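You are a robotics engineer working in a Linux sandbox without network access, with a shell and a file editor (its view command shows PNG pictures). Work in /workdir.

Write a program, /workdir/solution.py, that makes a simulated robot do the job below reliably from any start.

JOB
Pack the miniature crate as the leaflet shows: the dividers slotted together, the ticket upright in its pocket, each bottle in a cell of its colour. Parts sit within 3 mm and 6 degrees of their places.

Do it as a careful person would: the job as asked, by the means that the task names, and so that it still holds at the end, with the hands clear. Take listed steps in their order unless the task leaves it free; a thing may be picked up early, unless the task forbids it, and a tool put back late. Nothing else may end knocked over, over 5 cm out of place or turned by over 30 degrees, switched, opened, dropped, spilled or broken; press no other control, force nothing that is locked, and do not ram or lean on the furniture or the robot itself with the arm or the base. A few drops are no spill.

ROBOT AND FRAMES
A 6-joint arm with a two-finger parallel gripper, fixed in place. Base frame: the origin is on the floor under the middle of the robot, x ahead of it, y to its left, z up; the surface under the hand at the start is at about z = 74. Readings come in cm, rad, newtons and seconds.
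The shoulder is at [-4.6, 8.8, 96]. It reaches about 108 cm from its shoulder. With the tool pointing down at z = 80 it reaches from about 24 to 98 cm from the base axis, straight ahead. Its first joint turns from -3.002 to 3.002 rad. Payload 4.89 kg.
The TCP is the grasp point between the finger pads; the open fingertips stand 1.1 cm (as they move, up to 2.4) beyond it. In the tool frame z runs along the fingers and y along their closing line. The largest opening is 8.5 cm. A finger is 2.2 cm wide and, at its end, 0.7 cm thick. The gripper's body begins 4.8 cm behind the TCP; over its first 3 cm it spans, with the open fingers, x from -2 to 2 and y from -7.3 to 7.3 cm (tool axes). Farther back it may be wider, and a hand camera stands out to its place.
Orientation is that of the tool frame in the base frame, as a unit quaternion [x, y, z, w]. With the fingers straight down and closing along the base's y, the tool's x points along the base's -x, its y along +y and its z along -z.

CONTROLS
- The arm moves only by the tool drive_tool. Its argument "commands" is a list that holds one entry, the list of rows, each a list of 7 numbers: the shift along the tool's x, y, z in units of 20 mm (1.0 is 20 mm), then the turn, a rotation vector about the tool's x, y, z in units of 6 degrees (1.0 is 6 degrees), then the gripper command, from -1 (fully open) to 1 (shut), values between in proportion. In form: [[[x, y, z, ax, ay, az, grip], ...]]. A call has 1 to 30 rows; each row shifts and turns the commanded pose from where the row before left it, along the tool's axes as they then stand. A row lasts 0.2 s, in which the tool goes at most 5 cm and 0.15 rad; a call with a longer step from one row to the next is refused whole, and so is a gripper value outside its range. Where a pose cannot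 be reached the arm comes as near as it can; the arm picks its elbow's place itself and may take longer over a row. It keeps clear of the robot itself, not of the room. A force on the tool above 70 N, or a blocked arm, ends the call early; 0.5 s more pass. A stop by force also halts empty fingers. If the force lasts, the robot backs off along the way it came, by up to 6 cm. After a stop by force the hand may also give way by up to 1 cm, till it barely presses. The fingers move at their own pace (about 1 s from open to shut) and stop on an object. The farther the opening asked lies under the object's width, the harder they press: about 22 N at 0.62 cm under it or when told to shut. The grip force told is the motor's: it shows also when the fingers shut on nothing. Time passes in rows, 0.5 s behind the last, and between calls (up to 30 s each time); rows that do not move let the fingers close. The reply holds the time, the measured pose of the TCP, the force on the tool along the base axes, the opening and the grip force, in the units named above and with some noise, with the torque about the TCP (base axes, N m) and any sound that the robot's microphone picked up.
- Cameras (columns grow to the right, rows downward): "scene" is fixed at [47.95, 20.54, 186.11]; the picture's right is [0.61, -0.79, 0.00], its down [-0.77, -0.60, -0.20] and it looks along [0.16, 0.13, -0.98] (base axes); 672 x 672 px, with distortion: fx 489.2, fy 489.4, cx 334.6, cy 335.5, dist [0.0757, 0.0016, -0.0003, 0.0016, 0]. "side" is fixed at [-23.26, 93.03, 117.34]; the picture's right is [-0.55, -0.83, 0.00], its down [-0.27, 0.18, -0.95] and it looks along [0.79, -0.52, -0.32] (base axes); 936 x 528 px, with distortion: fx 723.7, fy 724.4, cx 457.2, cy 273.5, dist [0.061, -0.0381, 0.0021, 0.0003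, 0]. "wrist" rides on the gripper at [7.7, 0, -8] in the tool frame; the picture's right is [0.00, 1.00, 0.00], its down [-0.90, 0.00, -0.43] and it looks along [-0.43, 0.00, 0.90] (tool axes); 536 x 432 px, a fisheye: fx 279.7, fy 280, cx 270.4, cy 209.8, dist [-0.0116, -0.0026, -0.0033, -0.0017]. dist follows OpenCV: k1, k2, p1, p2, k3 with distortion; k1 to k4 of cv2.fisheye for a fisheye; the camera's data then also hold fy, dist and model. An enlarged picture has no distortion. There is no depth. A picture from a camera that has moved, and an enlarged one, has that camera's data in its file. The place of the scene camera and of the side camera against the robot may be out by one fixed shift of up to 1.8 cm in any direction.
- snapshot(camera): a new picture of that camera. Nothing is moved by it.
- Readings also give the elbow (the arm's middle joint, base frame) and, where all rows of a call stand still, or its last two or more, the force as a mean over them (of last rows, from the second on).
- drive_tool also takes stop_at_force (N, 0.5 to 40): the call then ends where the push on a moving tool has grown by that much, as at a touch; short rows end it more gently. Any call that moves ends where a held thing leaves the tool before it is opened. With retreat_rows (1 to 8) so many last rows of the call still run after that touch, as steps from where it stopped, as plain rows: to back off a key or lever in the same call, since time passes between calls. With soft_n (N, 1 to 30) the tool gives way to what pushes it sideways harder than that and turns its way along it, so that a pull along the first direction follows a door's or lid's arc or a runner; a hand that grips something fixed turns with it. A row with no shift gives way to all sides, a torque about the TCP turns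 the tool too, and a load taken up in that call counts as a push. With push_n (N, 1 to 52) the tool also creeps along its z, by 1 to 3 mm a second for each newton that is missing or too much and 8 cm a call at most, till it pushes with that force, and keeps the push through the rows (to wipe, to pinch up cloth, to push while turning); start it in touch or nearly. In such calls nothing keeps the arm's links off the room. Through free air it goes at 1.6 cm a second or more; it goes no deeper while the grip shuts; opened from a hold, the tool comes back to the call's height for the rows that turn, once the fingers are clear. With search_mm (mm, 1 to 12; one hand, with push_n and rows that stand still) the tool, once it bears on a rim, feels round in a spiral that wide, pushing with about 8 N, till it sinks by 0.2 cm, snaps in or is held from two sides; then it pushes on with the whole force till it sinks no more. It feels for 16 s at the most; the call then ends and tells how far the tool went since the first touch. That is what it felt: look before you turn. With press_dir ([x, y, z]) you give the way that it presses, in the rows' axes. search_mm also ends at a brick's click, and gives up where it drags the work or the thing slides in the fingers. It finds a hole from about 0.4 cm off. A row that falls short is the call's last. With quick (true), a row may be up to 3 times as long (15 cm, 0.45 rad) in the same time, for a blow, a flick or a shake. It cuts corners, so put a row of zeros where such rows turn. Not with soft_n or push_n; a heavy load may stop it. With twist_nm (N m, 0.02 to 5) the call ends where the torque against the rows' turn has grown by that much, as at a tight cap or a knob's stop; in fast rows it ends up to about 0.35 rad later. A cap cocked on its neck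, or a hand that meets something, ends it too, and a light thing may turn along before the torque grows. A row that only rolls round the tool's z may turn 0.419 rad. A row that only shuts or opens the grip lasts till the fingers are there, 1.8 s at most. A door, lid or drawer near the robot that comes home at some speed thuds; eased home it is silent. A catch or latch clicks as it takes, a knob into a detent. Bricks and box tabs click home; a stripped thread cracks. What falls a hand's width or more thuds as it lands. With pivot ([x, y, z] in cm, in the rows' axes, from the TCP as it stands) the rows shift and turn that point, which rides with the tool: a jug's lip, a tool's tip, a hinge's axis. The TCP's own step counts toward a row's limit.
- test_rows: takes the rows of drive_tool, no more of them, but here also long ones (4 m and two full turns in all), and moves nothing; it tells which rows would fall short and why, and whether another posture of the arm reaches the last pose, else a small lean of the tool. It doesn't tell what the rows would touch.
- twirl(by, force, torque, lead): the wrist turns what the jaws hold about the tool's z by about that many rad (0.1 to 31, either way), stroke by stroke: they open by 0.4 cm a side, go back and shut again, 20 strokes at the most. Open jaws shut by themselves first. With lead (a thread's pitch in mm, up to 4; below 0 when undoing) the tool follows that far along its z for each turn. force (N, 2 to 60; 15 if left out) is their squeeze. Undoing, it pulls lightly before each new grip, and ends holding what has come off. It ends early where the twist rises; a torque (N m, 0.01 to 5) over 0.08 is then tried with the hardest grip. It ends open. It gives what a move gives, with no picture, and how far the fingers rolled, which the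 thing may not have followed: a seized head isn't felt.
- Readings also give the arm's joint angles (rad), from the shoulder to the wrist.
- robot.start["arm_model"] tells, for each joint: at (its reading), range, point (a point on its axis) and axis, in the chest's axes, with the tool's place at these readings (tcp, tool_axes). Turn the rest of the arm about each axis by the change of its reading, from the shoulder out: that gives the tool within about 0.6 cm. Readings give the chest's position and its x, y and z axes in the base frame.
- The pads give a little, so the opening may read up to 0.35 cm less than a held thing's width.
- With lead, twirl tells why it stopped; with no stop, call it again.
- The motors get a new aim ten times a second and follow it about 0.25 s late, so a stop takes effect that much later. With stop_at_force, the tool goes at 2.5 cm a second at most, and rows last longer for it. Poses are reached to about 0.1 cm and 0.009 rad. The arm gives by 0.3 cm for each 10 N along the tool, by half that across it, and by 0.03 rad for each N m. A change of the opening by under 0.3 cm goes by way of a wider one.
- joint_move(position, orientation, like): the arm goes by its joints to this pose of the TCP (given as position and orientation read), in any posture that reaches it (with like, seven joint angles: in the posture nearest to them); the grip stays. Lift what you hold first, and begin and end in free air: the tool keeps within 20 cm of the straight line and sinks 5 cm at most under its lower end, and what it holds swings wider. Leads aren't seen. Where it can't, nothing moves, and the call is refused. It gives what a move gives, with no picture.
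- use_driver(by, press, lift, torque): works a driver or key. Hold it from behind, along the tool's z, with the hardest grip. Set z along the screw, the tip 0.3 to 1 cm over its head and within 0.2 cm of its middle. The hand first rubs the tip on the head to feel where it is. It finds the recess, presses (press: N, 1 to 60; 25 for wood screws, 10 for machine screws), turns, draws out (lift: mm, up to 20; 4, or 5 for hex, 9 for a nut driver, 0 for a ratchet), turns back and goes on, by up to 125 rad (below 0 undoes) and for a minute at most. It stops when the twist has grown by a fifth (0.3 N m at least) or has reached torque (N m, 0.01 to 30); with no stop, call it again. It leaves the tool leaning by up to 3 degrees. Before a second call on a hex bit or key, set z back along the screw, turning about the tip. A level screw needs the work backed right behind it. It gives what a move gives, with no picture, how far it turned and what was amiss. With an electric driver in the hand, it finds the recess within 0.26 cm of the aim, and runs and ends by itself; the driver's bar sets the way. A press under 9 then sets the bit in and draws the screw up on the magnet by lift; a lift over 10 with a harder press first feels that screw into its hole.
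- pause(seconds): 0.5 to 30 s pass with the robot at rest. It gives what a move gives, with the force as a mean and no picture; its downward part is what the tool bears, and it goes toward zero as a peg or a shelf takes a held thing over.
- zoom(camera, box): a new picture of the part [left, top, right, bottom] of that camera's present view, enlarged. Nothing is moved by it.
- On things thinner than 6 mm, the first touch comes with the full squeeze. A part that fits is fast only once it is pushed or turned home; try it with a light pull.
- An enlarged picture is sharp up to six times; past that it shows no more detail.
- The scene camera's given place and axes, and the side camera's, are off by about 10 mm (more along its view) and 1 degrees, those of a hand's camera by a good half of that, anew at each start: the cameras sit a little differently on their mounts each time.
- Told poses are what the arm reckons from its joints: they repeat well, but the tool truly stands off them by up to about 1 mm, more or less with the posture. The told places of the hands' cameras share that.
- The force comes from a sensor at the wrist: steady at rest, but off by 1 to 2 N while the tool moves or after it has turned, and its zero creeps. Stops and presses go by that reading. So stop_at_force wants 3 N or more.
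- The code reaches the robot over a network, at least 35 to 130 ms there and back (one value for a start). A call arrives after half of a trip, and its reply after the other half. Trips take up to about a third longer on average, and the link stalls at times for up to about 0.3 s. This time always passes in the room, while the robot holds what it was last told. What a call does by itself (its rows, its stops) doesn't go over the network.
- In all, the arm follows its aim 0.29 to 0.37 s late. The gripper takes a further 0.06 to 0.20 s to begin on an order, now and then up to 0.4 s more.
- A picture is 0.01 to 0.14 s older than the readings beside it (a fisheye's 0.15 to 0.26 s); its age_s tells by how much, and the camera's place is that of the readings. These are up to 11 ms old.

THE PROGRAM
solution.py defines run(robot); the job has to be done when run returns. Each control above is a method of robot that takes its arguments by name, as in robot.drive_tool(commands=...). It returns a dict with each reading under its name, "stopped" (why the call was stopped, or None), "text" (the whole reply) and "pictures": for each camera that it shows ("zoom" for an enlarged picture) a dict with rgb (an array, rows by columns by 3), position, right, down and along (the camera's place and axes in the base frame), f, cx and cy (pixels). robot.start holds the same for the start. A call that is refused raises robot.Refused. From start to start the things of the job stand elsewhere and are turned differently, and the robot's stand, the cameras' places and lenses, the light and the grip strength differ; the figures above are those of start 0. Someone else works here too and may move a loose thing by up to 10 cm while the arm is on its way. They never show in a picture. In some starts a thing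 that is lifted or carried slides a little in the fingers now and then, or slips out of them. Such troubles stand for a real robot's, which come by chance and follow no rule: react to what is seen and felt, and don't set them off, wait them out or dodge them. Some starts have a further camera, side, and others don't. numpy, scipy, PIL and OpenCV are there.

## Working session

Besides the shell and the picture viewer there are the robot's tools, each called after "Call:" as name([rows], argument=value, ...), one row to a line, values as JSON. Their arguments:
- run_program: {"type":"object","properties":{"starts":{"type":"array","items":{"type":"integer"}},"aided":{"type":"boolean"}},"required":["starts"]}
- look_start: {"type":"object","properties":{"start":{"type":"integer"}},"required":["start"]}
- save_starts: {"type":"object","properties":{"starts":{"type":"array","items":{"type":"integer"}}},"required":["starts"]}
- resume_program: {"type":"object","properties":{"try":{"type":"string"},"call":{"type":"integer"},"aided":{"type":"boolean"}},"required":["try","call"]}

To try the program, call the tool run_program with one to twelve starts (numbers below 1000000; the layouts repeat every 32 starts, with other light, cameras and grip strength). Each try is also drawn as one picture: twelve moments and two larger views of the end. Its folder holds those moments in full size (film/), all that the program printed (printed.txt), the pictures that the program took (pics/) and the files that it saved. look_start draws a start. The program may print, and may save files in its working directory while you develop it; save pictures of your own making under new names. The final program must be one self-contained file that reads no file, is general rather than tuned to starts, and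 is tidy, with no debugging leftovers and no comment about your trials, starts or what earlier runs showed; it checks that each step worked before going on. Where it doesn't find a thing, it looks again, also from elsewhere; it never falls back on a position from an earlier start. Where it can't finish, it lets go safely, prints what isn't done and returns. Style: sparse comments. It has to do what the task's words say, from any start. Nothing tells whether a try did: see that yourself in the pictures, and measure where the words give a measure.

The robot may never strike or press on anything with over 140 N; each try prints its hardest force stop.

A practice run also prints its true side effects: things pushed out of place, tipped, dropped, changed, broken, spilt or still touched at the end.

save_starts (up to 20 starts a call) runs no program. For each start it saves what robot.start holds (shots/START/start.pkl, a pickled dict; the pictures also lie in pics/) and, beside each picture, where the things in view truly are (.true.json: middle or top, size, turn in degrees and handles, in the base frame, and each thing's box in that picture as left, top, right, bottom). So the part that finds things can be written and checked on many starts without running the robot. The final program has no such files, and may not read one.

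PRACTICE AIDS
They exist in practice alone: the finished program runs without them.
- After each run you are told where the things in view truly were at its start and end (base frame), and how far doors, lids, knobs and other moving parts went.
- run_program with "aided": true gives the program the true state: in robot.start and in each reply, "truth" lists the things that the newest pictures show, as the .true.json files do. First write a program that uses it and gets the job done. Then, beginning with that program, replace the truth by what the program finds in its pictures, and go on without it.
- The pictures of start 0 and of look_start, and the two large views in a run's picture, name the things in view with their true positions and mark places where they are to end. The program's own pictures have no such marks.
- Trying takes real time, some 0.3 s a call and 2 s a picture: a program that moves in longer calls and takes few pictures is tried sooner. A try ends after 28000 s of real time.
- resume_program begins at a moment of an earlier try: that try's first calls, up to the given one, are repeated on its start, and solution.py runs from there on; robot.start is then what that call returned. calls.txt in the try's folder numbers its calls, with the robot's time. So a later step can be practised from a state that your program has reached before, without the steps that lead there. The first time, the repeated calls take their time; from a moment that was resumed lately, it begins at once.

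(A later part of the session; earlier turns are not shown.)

```bash
cd /workdir/dev; cat p2_shapes.py; cat p3_vision.py
```

```text
# Shapes. Convex pieces are given by their corners, obstacles by points on their skin.

def box(x, y, z):
    return np.array(list(itertools.product(x, y, z)), float)


def lathe(profile, sides=32):
    angle = np.arange(sides) * 2 * np.pi / sides
    return np.concatenate([np.c_[r * np.cos(angle), r * np.sin(angle), np.full(sides, z)] for z, r in profile])


def span(low, high, spacing=0.6):
    return np.linspace(low, high, int(np.ceil((high - low) / spacing)) + 1)


def fence(x, y, heights):
    return np.r_[box(span(-x, x), (-y, y), heights), box((-x, x), span(-y, y), heights)]


class Plate:
    """A divider or the ticket. Its origin is the middle of its top edge, with x along that edge.
    Its marks (slots or barcode) and the blank points beside them tell the top from the foot."""

    def __init__(self, name, length, height, thickness, tint, chamfer, marks, blank, depths):
        self.name, self.length, self.height, self.thickness, self.tint = name, length, height, thickness, tint
        a, b = length / 2, thickness / 2
        self.corners = np.r_[box((-a, a), (-b, b), (0, 2 * chamfer - height)),
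                             box((chamfer - a, a - chamfer), (-b, b), (-height,))]
        self.skin = box(span(-a, a), (-b, b), span(-height, 0, 0.75))
        self.narrow = min(length, height)
        self.middle, self.foot = np.array([0, 0, -height / 2]), np.array([0, 0, -height])
        self.upturned = Pose(self.foot, rot([0, np.pi, 0]))
        self.marks, self.blank = (box(np.r_[x, -np.array(x)], (0,), -span(*depths, 0.2)) for x in (marks, blank))

    def upper(self, depth):
        """The piece of it that lies within this depth of the top edge."""
        return [(np.maximum(self.corners, [-np.inf, -np.inf, -depth]), self.tint)]


LONG = Plate("long divider", 16.8, 6.0, 0.3, "wood", 0.3, (0, 4.1), (0.7, 3.4, 4.8), (0.7, 2.5))
SHORT = Plate("short divider", 12.7, 6.0, 0.3, "wood", 0.3, (2.05,), (1.35, 2.75), (3.5, 5.3))
TICKET = Plate("ticket", 5.6, 6.6, 0.2, "ticket", 0.0, (0.3, 0.9, 1.5), (2.5,), (4.2, 5.2))
HALF_TURN = standing(0, 0, 0, np.pi)

# The crate's origin is on the table under its middle; its pocket is on the -y side.
CRATE_HALF = np.array([8.74, 6.69])
RIM, FLOOR, PITCH, WALL = 5.35, 0.4, 4.1, 0.7
GRID_TOP = FLOOR + LONG.height
CRATE = box((-CRATE_HALF[0], CRATE_HALF[0]), (-CRATE_HALF[1], CRATE_HALF[1]), (0, RIM))
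POCKET_Y, POCKET_FLOOR, POCKET_TOP = -6.86, 1.4, 3.45
POCKET_LIP = box(span(-2.8, 2.8), (-7.15,), (POCKET_TOP,))
BRACKETS = box((-10.8, -9.8, 9.8, 10.8), (-6.6, -5.4, -4.2, 4.2, 5.4, 6.6), (0.7,))
CRATE_SKIN = np.r_[fence(*CRATE_HALF, (1.5, 3, 3.8, 4.6, RIM)), fence(*CRATE_HALF - WALL, (3.5, RIM)), POCKET_LIP, BRACKETS]
CELLS = [np.array([(column - 1.5) * PITCH, (1 - row) * PITCH, FLOOR]) for row in range(3) for column in range(4)]

# The rack's slots run along its x; the first holds the ticket.
RACK_HALF, RACK_FLOOR, RACK_TOP = (5.0, 11.6), 0.6, 2.2
RACK = box(*[(-half, half) for half in RACK_HALF], (0, RACK_TOP))
RACK_SKIN = np.r_[box(*[span(-half, half) for half in RACK_HALF], (RACK_TOP,)), fence(*RACK_HALF, (0.8, 1.5))]

# A bottle's origin is the middle of its foot.
BOTTLE_R, BOTTLE_H, CAP_R, CAP_FOOT = 1.75, 9.8, 0.97, 7.65
BODY = lathe([(0, 1.55), (0.25, BOTTLE_R), (6.0, BOTTLE_R), (7.3, 0.85)])
CAP = lathe([(CAP_FOOT, CAP_R), (BOTTLE_H, CAP_R)])
BOTTLE_SKIN = lathe([(z, BOTTLE_R) for z in span(0, 6, 1)] + [(6.7, 1.3)] + [(z, CAP_R) for z in span(7.4, BOTTLE_H)], 16)
BOTTLE_HULL = lathe([(0, 2.0), (6.5, 2.0), (BOTTLE_H + 0.2, 1.2)], 12)
COLOURS = ("red", "blue", "white")

# The leaflet's origin is the middle of the discs in its view from above; it leans back towards +y.
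LEAFLET_LEAN, DISC_PITCH, DISC_RISE = 0.52, 2.08, 4.8
LEAFLET_SKIN = box(span(-35, 8, 1.2), (0,), span(-DISC_RISE, 26, 1.2)) @ rot([-LEAFLET_LEAN, 0, 0]).T


def fingertip(opening):
    """How far the fingertips stand beyond the TCP."""
    return np.sqrt(32.66 - (opening / 2 - 0.6) ** 2) - 3.315


def hand_boxes(opening):
    """The half of the hand on the tool's +y side, as boxes: lowest and highest corner."""
    pad, tip = opening / 2, fingertip(opening)
    return np.array([[(-1.1, pad, tip - 0.8), (1.1, pad + 0.75, tip)],
                     [(-1.1, pad, tip - 3.9), (1.1, pad + 1.35, tip - 0.8)],
                     [(-1.9, pad, -4.8), (1.9, pad + 3.05, tip - 3.9)],
                     [(-2.0, -1, -9.5), (2.0, 6.4 + opening / 9, -4.8)],
                     [(-4.0, -1, -21), (4.0, 4.2, -7.5)],
                     [(3.0, -1, -12.5), (10.4, 1.6, -7.0)],
                     [(-6.5, -1, -32), (6.5, 6.5, -21)]])


def hand_pieces(opening):
    return [box(*corners.T) * [1, side, 1] for corners in hand_boxes(opening) for side in (1, -1)]


def clearance(pose, opening, obstacles):
    """The hand's distance from the obstacles and the table, 3 at the most."""
    local = pose.inverse()(obstacles)
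    local = local[(abs(local - [2, 0, -14]) < [12, 11, 20]).all(1)]
    local[:, 1] = abs(local[:, 1])
    boxes = hand_boxes(opening)
    gaps = np.maximum(boxes[:, None, 0] - local, local - boxes[:, None, 1]).max(2)
    upward = pose.R[2] * [1, -np.sign(pose.R[2, 1]), 1]
    lowest = pose.p[2] + (boxes * upward).min(1).sum(1).min()
    return min(gaps.min(initial=3.0), lowest - TABLE)


# Seeing

# Mixes of red, green and blue (each over the table's) that are high on one material and zero on the table.
TINTS = {"dark": (-1, 0, 1), "wood": (1, -1, 0), "ticket": (-1.2, 2.2, -1), "gold": (0, 1, -1),
         "red": (1, -1, 0), "blue": (-0.5, -0.5, 1), "white": (-1, -1, 2)}
LEAST_STEP = {"dark": 0.15, "wood": 0.04, "ticket": 0.12, "gold": 0.1, "red": 0.1, "blue": 0.06, "white": 0.06}


def table_colour(view, centre, near, far):
    """The commonest bright colour of the table top in a ring round a point."""
    grid = np.mgrid[-far:far:1.0, -far:far:1.0, 0:1].reshape(3, -1).T
    points = at_height(centre, TABLE) + grid[(np.hypot(*grid.T[:2]) >= near) & (np.hypot(*grid.T[:2]) <= far)]
    smooth = cv2.GaussianBlur(view.rgb.astype(np.float32), (0, 0), 1.5)
    colours = sample(smooth, view.project(points[view.sees(points)])) + 1
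    if len(colours) < 50:
        return None
    colours = colours[colours[:, 1] >= 0.5 * np.percentile(colours[:, 1], 80)]
    hue = np.log(colours[:, [0, 2]] / colours[:, 1:2])
    trials = hue[::len(hue) // 300 + 1]
    alike = np.linalg.norm(hue[None] - trials[:, None], axis=2) < 0.02
    return np.median(colours[alike[alike.sum(1).argmax()]], axis=0)


class Picture(View):
    """A view whose colours are measured against the table's."""

    def __init__(self, picture, table, error):
        super().__init__(picture)
        self.pose = self.told.nudged(error)
        self.colour = cv2.GaussianBlur(self.rgb.astype(np.float32), (0, 0), 0.9) / np.float32(table)
        self.cache = {}
        self.hand = []

    def tint(self, name):
        if name not in self.cache:
            mix = self.colour @ np.float32(TINTS[name])
            # The crate is told from its shadow by its hue, and from pale metal by its darkness.
            self.cache[name] = 3.5 * np.clip(mix, -0.05, 0.1) - self.colour.mean(2) if name == "dark" else mix
        return self.cache[name]

    def mask(self, name):
        if "masks" not in self.cache:
            r, g, b = np.log(self.colour + 0.025).transpose(2, 0, 1)
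            warm, cool, lit = r - g, b - g, self.colour.max(2) > 0.18
            level = self.rgb / max(215.0, np.sort(self.rgb[..., 0], axis=None)[-40])
            burnt = np.uint8((level.min(2) > 0.84) & (level[..., :2].min(2) > 0.98))
            glare = ((level[..., 0] > 0.97) & (level[..., 1] > 0.88) & (cool < 0.02)
                     | (g > 0.4) & (cool < -0.07) & (warm < 0.07) | (cv2.morphologyEx(burnt, cv2.MORPH_OPEN, np.ones((5, 5))) > 0))
            masks = {"dark": (g < -0.45) & (abs(warm + 0.05) < 0.15) & (cool > 0.08) & (cool < 0.42),
                     "red": lit & (warm > 0.55) & (cool > -0.45),
                     "blue": lit & (cool > 0.45) & (warm < 0.1),
                     "white": (g > -0.45) & (cool > 0.045) & (cool < 0.3) & (abs(warm + 0.03) < 0.1),
                     "gold": lit & (cool < -0.45) & (warm < 0.05 - 0.36 * cool) & (warm > -0.12) | glare,
                     "ticket": lit & (cool < -0.35) & (warm < -0.22 * cool),
                     "wood": lit & (warm > 0.08) & (warm < 0.55) & (cool < -0.03) & (cool > -2.2 * warm),
                     "table": (g > -1.2) & (abs(warm) < 0.06) & (abs(cool) < 0.06)}
            self.cache["masks"] = {key: value.astype(np.float32) for key, value in masks.items()}
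        return self.cache["masks"][name]

    def share(self, name, points):
        """How much of the given points shows that material."""
        values = sample(self.mask(name), self.project(points))
        return np.nan_to_num(values).mean(-1)

    def from_above(self, image, centre, z, half, cell):
        """An image as a map of the plane at height z; the first index is x."""
        steps = np.arange(-half, half + 1e-6, cell)
        grid = np.stack(np.meshgrid(centre[0] + steps, centre[1] + steps, [z], indexing="ij"), -1)[:, :, 0]
        return np.float32(np.nan_to_num(sample(image, self.project(grid))) * self.sees(grid)), grid


def hull_order(view, points):
    rays = unit(points - view.pose.p)
    axis = unit(rays.mean(0))
    across = unit(np.cross(axis, view.pose.R[:, 0]))
    flat = np.c_[rays @ across, rays @ np.cross(axis, across)] / np.maximum(rays @ axis, 0.05)[:, None]
    return cv2.convexHull(np.float32(flat * 1000), returnPoints=False)[:, 0]


def outline(view, corners, spacing):
    """Points on a convex piece's silhouette, and the outward directions there."""
    ring = corners[hull_order(view, corners)]
    points, outward = [], []
    for a, b in zip(ring, np.roll(ring, -1, axis=0)):
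        normal = unit(np.cross(b - a, a - view.pose.p))
        normal *= np.sign(normal @ (a - corners.mean(0)))
        count = int(np.linalg.norm(b - a) / spacing) + (3 if len(corners) < 20 else 1)
        points.append(a + np.outer((np.arange(count) + 1) / (count + 1), b - a))
        outward.append(np.tile(normal, (count, 1)))
    return np.concatenate(points), np.concatenate(outward)


def covered(view, points, corners, margin=0.0):
    """Which points lie, for this camera, within a convex piece's silhouette."""
    ring = corners[hull_order(view, corners)] - view.pose.p
    normals = unit(np.cross(ring, np.roll(ring, -1, axis=0)))
    normals *= np.sign(normals @ ring.mean(0))[:, None]
    return ((points - view.pose.p) @ normals.T > -margin * np.linalg.norm(points - view.pose.p, axis=-1)[..., None]
            / np.linalg.norm(ring.mean(0))).all(-1)


def in_view(view, pieces):
    return [piece for piece in pieces if view.sees(piece, -100).any()]


def hidden(view, points, cover=()):
    """Which points the hand or the given pieces hide."""
    pieces = view.hand + in_view(view, cover)
    return np.any([np.zeros(len(points), bool)] + [covered(view, points, piece, 0.12) for piece in pieces], 0)


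def in_sight(view, pose, points, tint):
    return ~hidden(view, points)


def edge_planes(view, points, outward, tint, reach):
    """Seeks the material's edge across each outline point. Returns which were found, and for those
    the normals (camera axes) of the planes through the camera and the edge."""
    steps = np.linspace(-1, 1, 2 * int(np.clip(reach / 0.012, 12, 60)) + 1) * (reach + 0.06)
    line = points[:, None] + steps[None, :, None] * outward[:, None]
    profile = sample(view.tint(tint), view.project(line))
    profile[~view.sees(line)] = np.nan
    gap = max(1, int(round(0.05 / (steps[1] - steps[0]))))
    drop = np.nan_to_num(profile[:, :-2 * gap] - profile[:, 2 * gap:])
    if tint != "dark":
        drop *= profile[:, 2 * gap:] < 0.75 * profile[:, :-2 * gap]
    best = np.clip((drop * np.exp(-0.3 * (steps[gap:-gap] / reach) ** 2)).argmax(1), 1, drop.shape[1] - 2)
    before, peak, after = (drop[np.arange(len(drop)), best + k] for k in (-1, 0, 1))
    shift = np.clip(0.5 * (before - after) / np.minimum(before - 2 * peak + after, -1e-6), -1, 1)
    edge = points + outward * (steps[best + gap] + shift * (steps[1] - steps[0]))[:, None]
    ray = unit(edge - view.pose.p)
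    normal = unit(outward - ray * (outward * ray).sum(1)[:, None])
    found = peak > LEAST_STEP[tint] * 0.6
    return found, normal[found] @ view.pose.R


def settle(residuals, x, sigma, scale):
    """Robust Gauss-Newton; sigma is the prior spread of x about zero, and zero holds a value fixed."""
    free = np.flatnonzero(sigma)
    x = x.copy()
    for _ in range(6):
        r = residuals(x)
        J = np.stack([(residuals(x + 1e-4 * np.eye(len(x))[i]) - r) / 1e-4 for i in free], 1)
        weight = 1 / (1 + (r / scale) ** 2) ** 2 / 0.05 ** 2
        prior = 1 / sigma[free] ** 2
        x[free] -= np.linalg.solve(J.T @ (J * weight[:, None]) + np.diag(prior), J.T @ (weight * r) + prior * x[free])
    return x


class Fit:
    """Moves a model until its outline lies on the edges in the views. With camera_sigma, the
    views' common mounting error is found as well."""

    def __init__(self, views, pieces, pose, sigma, reaches, keep=None, camera_sigma=np.zeros(6), error=None):
        x = np.r_[np.zeros(6), np.zeros(6) if error is None else error]
        sigma = np.r_[sigma, camera_sigma].astype(float)
        eye = (lambda view, x: view.pose) if error is None else (lambda view, x: view.told.nudged(x[6:]))
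        self.support, self.marks = 0.0, []
        for reach in reaches:
            marks, tried, now = [], 0, pose.nudged(x[:6])
            for view in views:
                view = copy.copy(view)
                view.pose = eye(view, x)
                for corners, tint in pieces:
                    points, outward = outline(view, now(corners), 0.35)
                    use = view.sees(points, 4) & (keep(view, now, points, tint) if keep else True)
                    if use.any():
                        found, normals = edge_planes(view, points[use], outward[use], tint, reach)
                        marks.append((view, now.inverse()(points[use][found]), normals))
                        tried += use.sum()
            if sum(len(mark[1]) for mark in marks) < 6:
                self.support = 0.0
                break

            def residuals(x):
                model = pose.nudged(x[:6])
                return np.concatenate([((eye(view, x).inverse() * model)(points) * normals).sum(1)
                                       for view, points, normals in marks])

            x = settle(residuals, x, sigma, max(0.06, reach / 2))
            close = abs(residuals(x)) < 0.07
            self.support = close.sum() / tried
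            self.marks = np.concatenate([mark[1] for mark in marks])[close]
            #D
            self.debug = (marks, residuals(x))
            #E
        self.pose, self.shift, self.error = pose.nudged(x[:6]), x[:6], x[6:]


def find_crate(view, centre, half):
    """The dark rectangle of the crate's size with the table all round it, or None."""
    cell = 0.5
    dark, grid = view.from_above(view.mask("dark"), centre, TABLE + RIM - 1, half, cell)
    table, _ = view.from_above(view.mask("table"), centre, TABLE + RIM - 1, half, cell)
    x, y = np.mgrid[-34:35, -34:35] * cell
    best = (0.62, None)
    for yaw in np.arange(0, np.pi, np.pi / 30):
        u, v = x * np.cos(yaw) + y * np.sin(yaw), y * np.cos(yaw) - x * np.sin(yaw)
        beyond = np.maximum(abs(u) - CRATE_HALF[0], abs(v) - CRATE_HALF[1])
        inside, ring = np.float32(beyond < -0.3), np.float32((beyond > 0.8) & (beyond < 3.5))
        blur = lambda image, kernel: cv2.filter2D(image, -1, kernel / kernel.sum(), borderType=0)
        score = blur(dark, inside) ** 2 * (1 - blur(dark, ring)) * np.minimum(1, 0.4 + 1.2 * blur(table, ring))
        i = np.unravel_index(score.argmax(), score.shape)
        if score[i] > best[0]:
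            best = (score[i], standing(*grid[i][:2], TABLE, yaw))
    return best[1]


def crate_edges(view, crate, points, tint):
    """The rim's edges against the table, away from the pocket on either side."""
    x, y, z = crate.inverse()(points).T
    eye = crate.inverse()(view.pose.p)
    clear = np.where(abs(x) > CRATE_HALF[0] - 0.01, CRATE_HALF[0] - eye[0] * np.sign(x), CRATE_HALF[1] - eye[1] * np.sign(y))
    return (z > RIM - 0.01) & (clear > 1.0) & ((abs(x) > 4.2) | (clear > 5.0))


def read_leaflet(view, crate):
    """The colours in the leaflet's view from above, as rows from the back, and the leaflet's pose; or None."""
    count, _, stats, centres = cv2.connectedComponentsWithStats(np.uint8(view.mask("gold")))
    centres = centres[1:][stats[1:, 4] >= 8]
    if not 12 <= len(centres) <= 400:
        return None
    cells = np.array([(c, r) for r in range(3) for c in range(4)], float)
    angle = np.arange(16) * np.pi / 8
    rings = cells[:, None] + 0.345 * np.c_[np.cos(angle), np.sin(angle)]
    best = (0.8, None)
    for corner in centres:
        near = centres[np.argsort(np.linalg.norm(centres - corner, axis=1))[1:6]] - corner
        for right, down in itertools.permutations(near, 2):
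            if right[0] * down[1] - right[1] * down[0] < 0.6 * np.linalg.norm(right) * np.linalg.norm(down):
                continue
            guess = corner + cells @ [right, down]
            gaps = np.linalg.norm(guess[:, None] - centres, axis=2)
            if gaps.min(1).max() > 0.6 * np.linalg.norm(right) or len(set(gaps.argmin(1))) < 12:
                continue
            dots = centres[gaps.argmin(1)]
            H = cv2.findHomography(cells, dots)[0]
            if H is None:
                continue
            warp = lambda p: cv2.perspectiveTransform(p.reshape(-1, 1, 2), H).reshape(p.shape)
            spots = view.on_plane(dots, TABLE + 4)
            upright = flat_distance(spots[:4].mean(0), crate.p) > flat_distance(spots[8:].mean(0), crate.p)
            if not upright or abs(warp(cells) - dots).max() > 0.1 * np.linalg.norm(right):
                continue
            shares = np.nan_to_num([sample(view.mask(colour), warp(rings)).mean(1) for colour in COLOURS])
            if shares.max(0).mean() > best[0] and shares.max(0).min() > 0.55:
                row = view.on_plane(dots[4:8], TABLE + DISC_RISE * np.cos(LEAFLET_LEAN))
                if abs(np.linalg.norm(row[3] - row[0]) / (3 * DISC_PITCH) - 1) < 0.25:
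                    pose = standing(*row.mean(0), bearing(row[3] - row[0]))
                    best = (shares.max(0).mean(), ([COLOURS[i] for i in shares.argmax(0)], pose))
    return best[1]


def colourful_patch(view):
    """The box round the places where red, blue, gold and paper lie close together: the leaflet's drawings."""
    size = int(view.f[0] * 0.16) | 1
    near = [cv2.blur(view.mask(name), (size, size)) > least for name, least in (("red", 0.002), ("white", 0.25))]
    near.append(cv2.blur(view.mask("table"), (size, size)) < 0.3)
    count, _, stats, _ = cv2.connectedComponentsWithStats(cv2.dilate(np.uint8(np.all(near, 0)), np.ones((size, size))))
    return [(x, y, x + w, y + h) for x, y, w, h, _ in sorted(stats[1:], key=lambda s: -s[4])[:3]]


def silhouette(view, pieces, shrink=1):
    image = np.zeros((view.rgb.shape[0] // shrink, view.rgb.shape[1] // shrink), np.uint8)
    for corners in pieces:
        pixels = np.clip((view.project(corners) + 0.5) / shrink - 0.5, -4000, 4000)
        cv2.fillConvexPoly(image, cv2.convexHull(np.int32(pixels * 8)), 1, shift=3)
    return image


def find_patch(view, mask, crate, width):
    """The middle of the mask's largest patch of about that width on the table, or None."""
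    patches, grid = view.from_above(mask, crate.p, TABLE + 3, 70, 0.5)
    score = cv2.blur(patches, (2 * width + 1, 2 * width + 1))
    i = np.unravel_index(score.argmax(), score.shape)
    near = (np.linalg.norm(grid - grid[i], axis=-1) < 0.8 * width) & (patches > 0.5)
    return grid[near].mean(0) if score[i] > 0.25 else None


def find_rack(view, centre, parts):
    """The pose at which the rack, with these parts in it, best covers the wood in the picture, or None."""
    size = (view.rgb.shape[1] // 3, view.rgb.shape[0] // 3)
    small = lambda name: cv2.resize(view.mask(name), size, interpolation=cv2.INTER_AREA)
    gain = np.maximum(small("wood"), small("ticket")) - small("table")
    yellow = small("ticket")
    pieces = [part.slot(part.plate.corners) for part in parts] + [RACK]
    tickets = [part.slot(TICKET.corners) for part in parts if part.plate is TICKET]

    def score(x):
        rack = standing(x[0], x[1], TABLE, x[2])
        whole, ticket = (silhouette(view, map(rack, group), 3) for group in (pieces, tickets))
        return (gain * whole).sum() + 2 * (yellow * ticket).sum(), whole.sum()

    def climb(x, steps):
        top = score(x)[0]
        for step in steps:
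            moves = np.r_[np.eye(3), -np.eye(3)] * [step, step, step / 10]
            for _ in range(12):
                value, there = max(((score(x + move)[0], x + move) for move in moves), key=lambda t: t[0])
                if value <= top:
                    break
                top, x = value, there
        return top, x

    tops = sorted((climb(np.r_[centre[:2], yaw], (2.0, 1.0)) for yaw in np.arange(12) * np.pi / 6), key=lambda t: -t[0])
    top, x = max((climb(x, (1.0, 0.5, 0.25, 0.12, 0.06)) for _, x in tops[:3]), key=lambda t: t[0])
    #D
    dbg('rack score', top / max(1, score(x)[1]), np.round(x, 2), np.degrees(x[2]))
    #E
    return standing(x[0], x[1], TABLE, x[2]) if top > 0.7 * max(1, score(x)[1]) else None


def stray_map(view, plate, known):
    """Above zero where the plate's material shows outside the known things, below zero where it cannot be."""
    material = np.maximum(view.mask("ticket"), view.mask("gold")) if plate is TICKET else view.mask("wood")
    material = cv2.morphologyEx(material, cv2.MORPH_CLOSE, np.ones((7, 7)))
    clear = 1 - cv2.dilate(silhouette(view, in_view(view, known) + view.hand), np.ones((5, 5)))
    return clear * (material - (1 - material) * (0.3 + 0.7 * view.mask("table")))


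def find_plate(views, plate, centre, known):
    """The pose, at any tilt, in which the plate best covers what the known things leave unexplained; or None."""
    cells = box(span(0.5, plate.length - 0.5, 1.1) - plate.length / 2, (0,), span(0.5, plate.height - 0.5, 1.1) - plate.height / 2)
    maps = [cv2.GaussianBlur(stray_map(view, plate, known), (0, 0), 0.35 * view.f[0] / np.linalg.norm(centre - view.pose.p))
            for view in views]

    def score(x):
        R = Rotation.from_euler("ZYX", x[:, 3:]).as_matrix()
        points = x[:, None, :3] + cells @ R.transpose(0, 2, 1)
        total = 3 * np.minimum(0, points[..., 2].min(1) - TABLE)
        for view, gain in zip(views, maps):
            ray = x[:, :3] - view.pose.p
            area = (abs((unit(ray) * R[:, :, 1]).sum(1)) + 0.08) * (25 / np.linalg.norm(ray, axis=1)) ** 2
            total += area * np.nan_to_num(sample(gain, view.project(points))).mean(1)
        return total * plate.length * plate.height / len(views)

    random = np.random.default_rng(0)
    x = random.uniform([-10, -10, 0.2, 0, -0.15, 0], [10, 10, 7, np.pi, 0.15, np.pi], (12000, 6)) + np.r_[centre[:2], TABLE, 0, 0, 0]
    for count, step in zip(np.geomspace(120, 6, 30).astype(int), np.geomspace(1.2, 0.04, 30)):
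        x = x[np.argsort(-score(x))[:count]]
        trials = x + step * random.normal(size=(40, count, 6)) * [1, 1, 0.7, 0.15, 0.08, 0.25] * (np.arange(40) > 0)[:, None, None]
        x = trials[score(trials.reshape(-1, 6)).reshape(40, count).argmax(0), np.arange(count)]
    best = x[score(x).argmax()]
    rough = Pose(best[:3], Rotation.from_euler("ZYX", best[3:]).as_matrix())
    fit = Fit(views, [(plate.corners - plate.middle, plate.tint)], rough, np.array([1, 1, 1, 0.3, 0.1, 0.1]), (0.7, 0.5, 0.3, 0.15, 0.1),
              lambda view, pose, points, tint: ~hidden(view, points, known))
    dbg('find_plate', score(x).max().round(1), best.round(2).tolist(), fit.shift.round(2), round(fit.support, 2), len(fit.marks))
    if fit.support < 0.45 or len(fit.marks) < 25:
        return None
    level = lambda points: np.nan_to_num([sample(view.tint(plate.tint), view.project(points)).mean() for view in views]).mean()
    ways = [fit.pose * Pose(np.zeros(3), rot([turn, 0, 0])) * Pose(-plate.middle) for turn in (0, np.pi)]
    dbg('ways', ['%.2f %.2f' % (pose.R[2, 2], level(pose(plate.marks)) / level(pose(plate.blank))) for pose in ways])
    pose = min(ways, key=lambda pose: level(pose(plate.marks)) / level(pose(plate.blank)) - (pose.R[2, 2] > 0.85))
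    return pose if pose.R[2, 1] > 0 else pose * HALF_TURN


class Part:
    """A plate with its slot in the rack and its seat in the crate."""

    def __init__(self, plate, slot, x, y, yaw=0.0):
        self.plate, self.name, self.skin = plate, plate.name, plate.skin
        self.slot = Pose([0, 4.0 * slot - 10, RACK_FLOOR + plate.height])
        self.seat = standing(x, y, (POCKET_FLOOR if plate is TICKET else FLOOR) + plate.height, yaw)
        self.pose = None
        self.place = "rack"


class Bottle:
    skin = BOTTLE_SKIN

    def __init__(self, colour, pose, score=0.0):
        self.colour, self.pose, self.score = colour, pose, score
        self.name = colour + " bottle"
        self.failures = 0

    @property
    def upright(self):
        return self.pose.R[2, 2] > 0.9

    @property
    def middle(self):
        return self.pose([0, 0, BOTTLE_H / 2])

    @property
    def pieces(self):
        return [(CAP, "gold"), (BODY, self.colour)]


def bottle_edges(view, pose, points, tint):
    return ~hidden(view, points, [] if tint == "gold" else [pose(CAP)])


def cap_shows(view, pose):
    return view.share("gold", pose(lathe([(BOTTLE_H, 0.2), (BOTTLE_H, 0.5)], 8))) > 0.6


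def lying(cap, yaw):
    """The pose of a bottle on its side, from the middle of its cap and the way that it points."""
    return Pose(cap - heading(yaw) * (CAP_FOOT + BOTTLE_H) / 2, rot(yaw * UP) @ rot([0, np.pi / 2, 0]))


def judge_bottle(view, pose):
    """How well a bottle at this pose explains the picture, and its colour."""
    body = pose(lathe([(z, 1.4) for z in (1.5, 3, 4.5, 5.5, 6.2)], 10))
    cap = pose(lathe([(z, 0.6) for z in (8.2, 8.8, 9.4)], 6))
    body = body[~covered(view, body, pose(CAP), 0.15)]
    if len(body) < 5 or not view.sees(cap).all():
        return 0.0, COLOURS[0]
    shares = [view.share(colour, body) for colour in COLOURS]
    colour = COLOURS[int(np.argmax(shares))]
    points, outward = outline(view, pose(BODY[::2]), 0.7)
    spill = view.share(colour, points + 0.7 * outward)
    points, outward = outline(view, pose(CAP[::2]), 0.7)
    spill = max(spill, view.share("gold", points + 0.5 * outward))
    return max(shares) * view.share("gold", cap) * (1 - 0.8 * spill), colour


def find_bottles(view, floor, cover):
    """All bottles in a picture that stand or lie at that height, found from their gold caps.
    Gold that is partly hidden, or that belongs to the cover, is never taken for a lying bottle's cap."""
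    _, _, stats, centres = cv2.connectedComponentsWithStats(np.uint8(view.mask("gold")))
    bottles = []
    for area, centre in zip(stats[1:, 4], centres[1:]):
        if area < 8 or view.rays(centre)[0, 2] > -0.25:
            continue
        foot = at_height(view.on_plane(centre, floor + (CAP_FOOT + BOTTLE_H) / 2)[0], floor)
        expected = cv2.contourArea(cv2.convexHull(np.float32(view.project(foot + CAP))))
        if not 0.25 < area / max(expected, 1) < 1.7:
            continue
        trials = [Pose(foot)]
        cap = view.on_plane(centre, floor + BOTTLE_R)
        ring = cap + lathe([(0, 1.8)], 8)
        if (judge_bottle(view, trials[0])[0] < 0.75 and view.sees(ring).all()
                and not hidden(view, ring).any() and not hidden(view, cap, cover).any()):
            trials += [lying(cap[0], yaw) for yaw in np.arange(36) * np.pi / 18]
        (score, colour), pose = max(((judge_bottle(view, pose), pose) for pose in trials), key=lambda t: t[0][0])
        if score > 0.42:
            bottles.append(Bottle(colour, pose, score))
    return bottles
```

```bash
cd /workdir/dev; for f in build.py mkx.py mkr.py ed.py offline.py x_inject.py x_common.py x_drop.py /tmp/t15.py tools.py; do echo "#### $f"; cat $f; done; ls /workdir /workdir/runs 2>/dev/null | head -80
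```

```text
#### build.py
import sys,re
src=''.join(open(f'/workdir/dev/{f}.py').read() for f in ('p1_base','p2_shapes','p3_vision','p4_bench','p5_job','p6_job'))
if 'final' in sys.argv:
    src=re.sub(r'(?ms)^ *#D\n.*?^ *#E\n','',src)
    src=re.sub(r'(?m)^ *(dbg\(|self\.tag = |self\.log_truth\().*\n','',src)
    src=re.sub(r'\n{4,}','\n\n\n',src)
    src=re.sub(r'\n\n\n(    +\S)',r'\n\n\1',src)
open('/workdir/solution.py','w').write(src)
compile(src,'solution.py','exec')
print(len(src.splitlines()),'lines')
#### mkx.py
import sys,os
files=[f for f in ('p1_base','p2_shapes','p3_vision','p4_bench','p5_job','p6_job') if os.path.exists(f'/workdir/dev/{f}.py')]
src=''.join(open(f'/workdir/dev/{f}.py').read() for f in files)+''.join('\n\n'+open(a).read() for a in sys.argv[1:])
open('/workdir/solution.py','w').write(src); compile(src,'s','exec')
#### mkr.py
"""mkr.py RUN START META X.py...: an experiment that restores the job's state from a picture's meta; resume at that picture's call"""
import sys,pickle,base64,os,numpy as np,glob
run,start,n=map(int,sys.argv[1:4])
m=pickle.load(open(f'/workdir/runs/{run:03d}_start{start}/meta_{n:03d}.pkl','rb'))
s=pickle.load(open(f'/workdir/shots/{start}/start.pkl','rb'))
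tables={}
errors={}
for f in sorted(glob.glob(f'/workdir/runs/{run:03d}_start{start}/meta_*.pkl'))[:n]:
    k=pickle.load(open(f,'rb')); tables[k['name']]=k['table']; errors[k['name']]=k['error']
for p in s['pictures'].values(): p['rgb']=p['rgb'].shape
def plain(x):
    if isinstance(x,dict): return {k:plain(v) for k,v in x.items()}
    if isinstance(x,(list,tuple)): return [plain(v) for v in x]
    if isinstance(x,(np.ndarray,np.generic)): return x.tolist()
    return x
m.pop('truth'); m.pop('pic'); s.pop('text',None); s.pop('truth',None)
src=''.join(open(f'/workdir/dev/{f}.py').read() for f in ('p1_base','p2_shapes','p3_vision','p4_bench','p5_job','p6_job'))
src+=f'''

STATE = {plain((s,m,tables,errors))!r}
def restored(robot):
    s, m, tables, errors = STATE
    now = robot.start
    robot = Counted(robot)
    for p in s['pictures'].values(): p['rgb'] = np.zeros(p['rgb'], np.uint8)
    robot.start = s
    robot.calls = m['call']
    job = Job(robot)
    P = lambda p: None if p is None else Pose(*p)
    job.table = {{k: np.array(v) for k, v in tables.items()}}; job.error = {{k: np.array(v) for k, v in errors.items()}}
    job.crate, job.rack, job.leaflet = P(m['crate']), P(m['rack']), P(m['leaflet'])
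    job.front = job.crate if job.crate.R[:, 1] @ job.crate.p > 0 else job.crate * HALF_TURN
    for part, (place, pose) in zip(job.parts, m['parts']): part.place, part.pose = place, P(pose)
    job.bottles = [Bottle(c, P(p)) for c, p in m['bottles']]
    job.packed = {{k: Bottle(c, Pose(job.crate(CELLS[k]))) for k, c in m['packed'].items()}}
    job.arm.note(now if 'position' in now else robot.pause(seconds=0.5)); job.arm.aim = job.arm.pose; job.arm.opening = min(8.5, job.arm.width)
    job.truth = None
    return job
'''
src+=''.join('\n\n'+open(a).read() for a in sys.argv[4:])
open('/workdir/solution.py','w').write(src); compile(src,'s','exec'); print('resume at call',m['call'])
#### ed.py
def sub(f, pairs):
    s=open('/workdir/dev/'+f).read()
    for a,b in pairs:
        assert s.count(a)==1,(f,a,s.count(a))
        s=s.replace(a,b)
    open('/workdir/dev/'+f,'w').write(s)
def between(f,a,b,new):
    s=open('/workdir/dev/'+f).read()
    i=s.index(a); j=s.index(b,i) if b else len(s)
    open('/workdir/dev/'+f,'w').write(s[:i]+new+s[j:])
#### offline.py
from tools import *
for f in ('p4_bench','p5_job','p6_job'): exec(open(f'/workdir/dev/{f}.py').read())
QUIET=[True]
def dbg(*a):
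    LAST.append(a)
    if not QUIET[0]: print(*a)
LAST=[]
class Fake:
    def __init__(s,start): s.start=start
RUNS={0:13,1:13,2:13,4:13,7:13,8:13,9:13,10:13,3:12,5:12,6:12}
def job_at(s,k):
    job=Job(Fake(pickle.load(open(f'/workdir/shots/{s}/start.pkl','rb'))))
    m=[m for n,m in metas((RUNS[s],s)) if m['tag'].endswith('hover')][0]
    job.crate=job.front=Pose(*m['crate']); job.leaflet=Pose(*m['leaflet'])
    job.bottles=[Bottle(c,Pose(*p)) for c,p in m['bottles']]
    job.set_rack(Pose(*m['rack']))
    for part in job.parts[:k]: part.pose,part.place=job.crate*part.seat,'crate'
    job.parts[k].place='loose'
    return job
def fallen(job,part,case):
    y=part.slot.p[1]; pl=part.plate; h=pl.height
    def at(footy,footz,sign,slope):
        R=rot([0,0,0 if sign<0 else np.pi])@rot([np.pi/2-slope,0,0])
        return job.rack*Pose([0,footy,footz],R)*Pose([0,0,h])
    if case=='flat+':
        if y+h/2<11.3: return at(y,2.2+pl.thickness/2,1,0)
        return at(11.3,2.35,1,-np.arcsin(2.2/h))
    if case=='lean':
        if pl is TICKET: return at(-11.3,2.3,-1,-np.arcsin(2.2/h))
        return at(y,2.1,-1,np.radians(47))
    if case=='table':
        return at(15 if pl is LONG else -15,pl.thickness/2,1 if pl is LONG else -1,0)
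def job_from(run,s,n):
    job=Job(Fake(pickle.load(open(f'/workdir/shots/{s%32}/start.pkl','rb')))); m=meta((run,s),n)
    P=lambda p: None if p is None else Pose(*p)
    job.crate,job.rack,job.leaflet=P(m['crate']),P(m['rack']),P(m['leaflet']); job.front=job.crate
    for part,(place,pose) in zip(job.parts,m['parts']): part.place,part.pose=place,P(pose)
    job.bottles=[Bottle(c,P(p)) for c,p in m['bottles']]
    job.packed={k:Bottle(c,Pose(job.crate(CELLS[k]))) for k,c in m['packed'].items()}
    return job
#### x_inject.py
SALT = 1
PLATES, BOTTLES = 2, 1
class Job(Job):
    def __init__(self, robot):
        super().__init__(robot)
        self.rng = rng = np.random.default_rng(int(robot.start['position'][0] * 100) % 9973 + 10000 * SALT)
        self.todo = {self.parts[i]: (0 if rng.random() < 0.7 else rng.random(), 0) for i in rng.choice(6, PLATES, replace=False)}
        self.todo.update({int(c): (rng.choice([0, rng.random(), 0.93, 1.0]), rng.choice([0, 0.35, 0.35])) for c in rng.choice(12, BOTTLES, replace=False)})

    def inject(self, key, seat):
        if key in self.todo:
            f, tilt = self.todo.pop(key)
            a, b = self.aloft(self.arm.aim), self.aloft(seat * self.held.inverse())
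            if f:
                path = self.arm.path([b], 1.0, a)
                self.travel(path[int(f * (len(path) - 1))])
            else:
                self.arm.move(a, step=3)
            if tilt:
                self.arm.move(self.kin.eased(Pose(self.arm.aim.p, rot(tilt * heading(self.rng.random() * 6.3)) @ self.arm.aim.R)), rest=1)
            print('INJECT', self.load.name, round(f, 2), tilt, 'call', self.robot.calls)
            dbg('NOTE INJECT', self.load.name, round(f, 2), tilt, 'call', self.robot.calls)
            self.arm.fingers(self.arm.width + 0.8)
            raise Slipped('injected')

    def check_held_plate(self, seat, slack):
        self.inject(self.load, seat)
        return super().check_held_plate(seat, slack)

    def lower_into_cell(self, seat):
        self.inject(len(self.packed), seat)
        return super().lower_into_cell(seat)
#### x_common.py
HOMES = [[30.48, 50.64, 106.21], [20.53, 49.43, 107.94], [54.79, 11.68, 102.02], [8.44, 48.1, 105.53], [5.67, 49.42, 102.11], [0.83, 45.22, 101.77], [53.98, 15.22, 105.59], [44.63, 27.65, 100.51], [54.28, 27.56, 99.64], [62.6, 6.53, 100.75], [53.46, 4.62, 107.92], [31.3, 40.09, 109.55], [-0.32, 50.82, 103.99], [54.51, 12.94, 106.11], [40.26, 27.91, 108.34], [33.56, 39.16, 99.47]]

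def layout_of(robot):
    return int(np.linalg.norm(np.array(HOMES) - robot.start['position'], axis=1).argmin())

def things_of(job):
    return (job.truth.get('things') if isinstance(job.truth, dict) else job.truth) or []

def drop(job, part, towards, height, shift=(0, 0), turn=0.0):
    """towards: +1 falls to the rack's +y"""
    job.pick_plate(part)
    h = part.plate.height
    foot = job.rack * Pose([shift[0], part.slot.p[1] + shift[1] + 0.35 * towards, RACK_TOP + height], rot([0, 0, turn]) @ rot([-0.25 * towards, 0, 0]))
    goal = foot * Pose([0, 0, h])
    if goal.R[:, 0] @ part.pose.R[:, 0] < 0:
        goal = goal * standing(0, 0, 0, np.pi)
    if max(map(abs, shift)) > 0.5 or turn:
        job.travel(goal * job.held.inverse())
    job.arm.move(job.kin.eased(goal * job.held.inverse()), step=1.0, rest=1)
    job.load = job.held = None
    job.arm.fingers(1.6)
    job.arm.move(job.kin.eased(job.arm.aim.shifted(7 * UP)), step=2.0)
#### x_drop.py
CASES = {0: (0, -1, 0.5), 1: (0, 1, 1.5), 2: (2, -1, 1.0), 4: (3, 1, 1.0), 7: (1, 1, 0.5, (0, 6), 0.5), 9: (5, -1, 2.0),
         3: (5, 1, 1.0), 5: (1, 1, 1.0), 6: (4, -1, 0.6), 8: (2, 1, 0.6), 10: (1, -1, 0.6), 11: (2, 1, 1.0, (-12, 0), 0.6),
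         12: (4, 1, 3.0), 13: (0, 1, 0.5), 14: (3, -1, 0.5), 15: (5, 1, 0.5, (-11, 2), 1.0)}

def run(robot):
    case = CASES[layout_of(robot)]
    robot = Counted(robot)
    job = Job(robot)
    try:
        job.locate_crate(); plan = job.read_plan(); job.locate_rack(); job.survey()
        for part in job.parts[:case[0]]:
            job.insist(job.fit_plate, part)
        part = job.parts[case[0]]
        drop(job, part, *case[1:])
        print('dropped', part.name, 'call', robot.calls)
        job.insist(job.fit_plate, part)
        print('RECOVERED')
    except Exception:
        import traceback
        dbg(traceback.format_exc())
        print(traceback.format_exc()[-300:])
#### /tmp/t15.py
import sys; sys.path.insert(0,'/workdir/dev'); sys.path.insert(0,'/tmp')
from offline import *
from t13 import pics_near
def case(run,line,k=4):
    """job and the fallen part's pose as found just before that log line"""
    ns=pics_near(run,line,k); job=job_from(*run,ns[-1]); job.truth=None
    views=[pic(run,n) for n in ns]
    part=[p for p in job.parts if p.place=='loose'][0]; plate=part.plate
    job.refit_rack(views)
    known=[b.pose(BOTTLE_HULL) for b in job.bottles]+([job.rack(RACK)]+[o.pose(o.plate.corners) for o in job.parts if o is not part])*(plate is not TICKET)
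    pose=find_plate(views,plate,job.rack([float(x) for x in open(rundir(run)+'/log.txt').read().split('\n')[line].split('[')[1].split(']')[0].split()]),known)
    part.pose=flat_pose(plate, pose(plate.middle), bearing(pose.R[:, 2])) if pose.R[2, 1] > 0.9993 else pose
    job.refit_rack(views,[pose(plate.corners)])
    return job,part,views
if __name__=='__main__':
    run=(26,13); L=open(rundir(run)+'/log.txt').read().split('\n'); line=[i for i,l in enumerate(L) if l.startswith('NOTE found')][0]
    job,part,views=case(run,line,3)
    sheet([draw(v,part.pose(part.plate.skin)) for v in views],'a',4,400)
    pose=part.pose; plate=part.plate; obstacles=job.obstacles(part)
    print('radius',np.hypot(*(pose(plate.middle)-job.kin.foot)[:2]),'leaflet frame',job.leaflet.inverse()(pose(plate.corners[[0,3,4,7]])).round(1))
    higher = obstacles[obstacles[:, 2] > pose(plate.corners)[:, 2].min() + 0.4]
    gap = lambda there: cdist(there(plate.skin[::2]), higher).min()
    for spot,stroke,end in job.strokes(plate,pose):
        shares=span(0,1,2/np.linalg.norm(stroke))
        r=[]
        for yaw in pose.yaw + np.array([1, -1, 0, 2]) * np.pi / 2:
            tips = [spot + share * stroke for share in shares]
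            R = max((job.kin.eased(Pose(tip + 3 * UP, tool(yaw))).R for tip in tips), key=lambda R: R[2, 2])
            way = [Pose(tip - fingertip(0) * R[:, 2], R).shifted(0.8*UP) for tip in tips]
            r.append((job.kin.reaches(*way),round(min(clearance(w,0,obstacles) for w in way),1),round(min(job.kin.wrist_clearance(w,obstacles) for w in way),1)))
        print(stroke.round(1),'gap',round(gap(pose),2),round(min(gap(pose.shifted(s*stroke)) for s in shares),2),r)
#### tools.py
import pickle,glob,json,os,time,sys
for f in ('p1_base','p2_shapes','p3_vision'): exec(open(f'/workdir/dev/{f}.py').read())
_idx={}
def dbg(*a): print(*a)
def rundir(n):
    if isinstance(n,tuple): return f'/workdir/runs/{n[0]:03d}_start{n[1]}'
    return glob.glob(f'/workdir/runs/{int(n):03d}_*')[0]
def meta(run,n):
    d=rundir(run); f=glob.glob(f'{d}/**/meta_{n:03d}.pkl',recursive=True)[0]
    return pickle.load(open(f,'rb'))
def metas(run):
    return [(int(f[-7:-4]),pickle.load(open(f,'rb'))) for f in sorted(glob.glob(f'{rundir(run)}/**/meta_*.pkl',recursive=True))]
def pic(run,n,error=None):
    d=rundir(run); m=meta(run,n)
    if d not in _idx:
        c=f'/workdir/v/idx_{os.path.basename(d)}.pkl'
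        if not os.path.exists(c):
            pickle.dump({int(cv2.imread(f).astype(np.int64).sum()):f for f in glob.glob(d+'/pics/*.png')},open(c,'wb'))
        _idx[d]=pickle.load(open(c,'rb'))
    p=dict(m['pic']); p['rgb']=cv2.imread(_idx[d][m['sum']])[...,::-1].copy()
    v=Picture(p,m['table'],m['error'] if error is None else error); v.meta=m; v.tool=Pose(*m['tool']); v.crate=Pose(*m['crate']) if m['crate'] else None
    v.hand=[v.tool(p) for p in hand_pieces(m['width'])[:8]] if m['name']=='wrist' else []
    return v
def maskim(v):
    im=np.zeros_like(v.rgb)+60
    for k,c in dict(table=(120,120,100),dark=(0,0,0),wood=(150,80,30),white=(255,255,255),red=(255,0,0),blue=(0,60,255),gold=(255,170,0),ticket=(150,255,0)).items(): im[v.mask(k)>0]=c
    return im
def sheet(ims,name,cols=4,size=440):
    out=[]
    for im in ims:
        s=size/max(im.shape[:2]); im=cv2.resize(im,None,fx=s,fy=s,interpolation=cv2.INTER_AREA)
        c=np.zeros((size,size,3),np.uint8); c[:im.shape[0],:im.shape[1]]=im[:size,:size]; out.append(c)
    while len(out)%cols: out.append(out[0]*0)
    cv2.imwrite(f'/workdir/v/{name}.png',np.vstack([np.hstack(out[i:i+cols]) for i in range(0,len(out),cols)])[...,::-1])
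def draw(v,pts,im=None,col=(0,255,255),r=1):
    im=v.rgb.copy() if im is None else im
    for u in v.project(pts): cv2.circle(im,(int(round(u[0]*8)),int(round(u[1]*8))),r*8,col,-1,cv2.LINE_AA,3)
    return im
def label(im,t):
    im=im.copy(); cv2.putText(im,str(t),(6,24),0,0.7,(255,0,255),2); return im
/workdir:
dev
pics
runs
shots
solution.py
start0
v

/workdir/runs:
002_start0
003_start0
004_start0
005_start0
006_start0
007_start1
008_start2
008_start3
008_start4
008_start5
008_start6
008_start7
009_start3
010_start4
010_start6
011_start3
011_start4
011_start5
011_start6
011_start7
011_start8
012_start3
012_start5
012_start6
013_start0
013_start1
013_start10
013_start2
013_start4
013_start7
013_start8
013_start9
014_start0
014_start1
014_start2
014_start4
014_start7
014_start9
015_start0
015_start5
015_start7
016_start1
016_start2
016_start3
016_start4
016_start9
017_start3
018_start3
019_start3
020_start1
020_start13
020_start3
020_start9
021_start10
021_start14
021_start2
021_start6
022_start6
023_start10
023_start11
023_start14
023_start6
024_start32
024_start33
024_start34
024_start35
024_start36
024_start37
024_start38
024_start39
```

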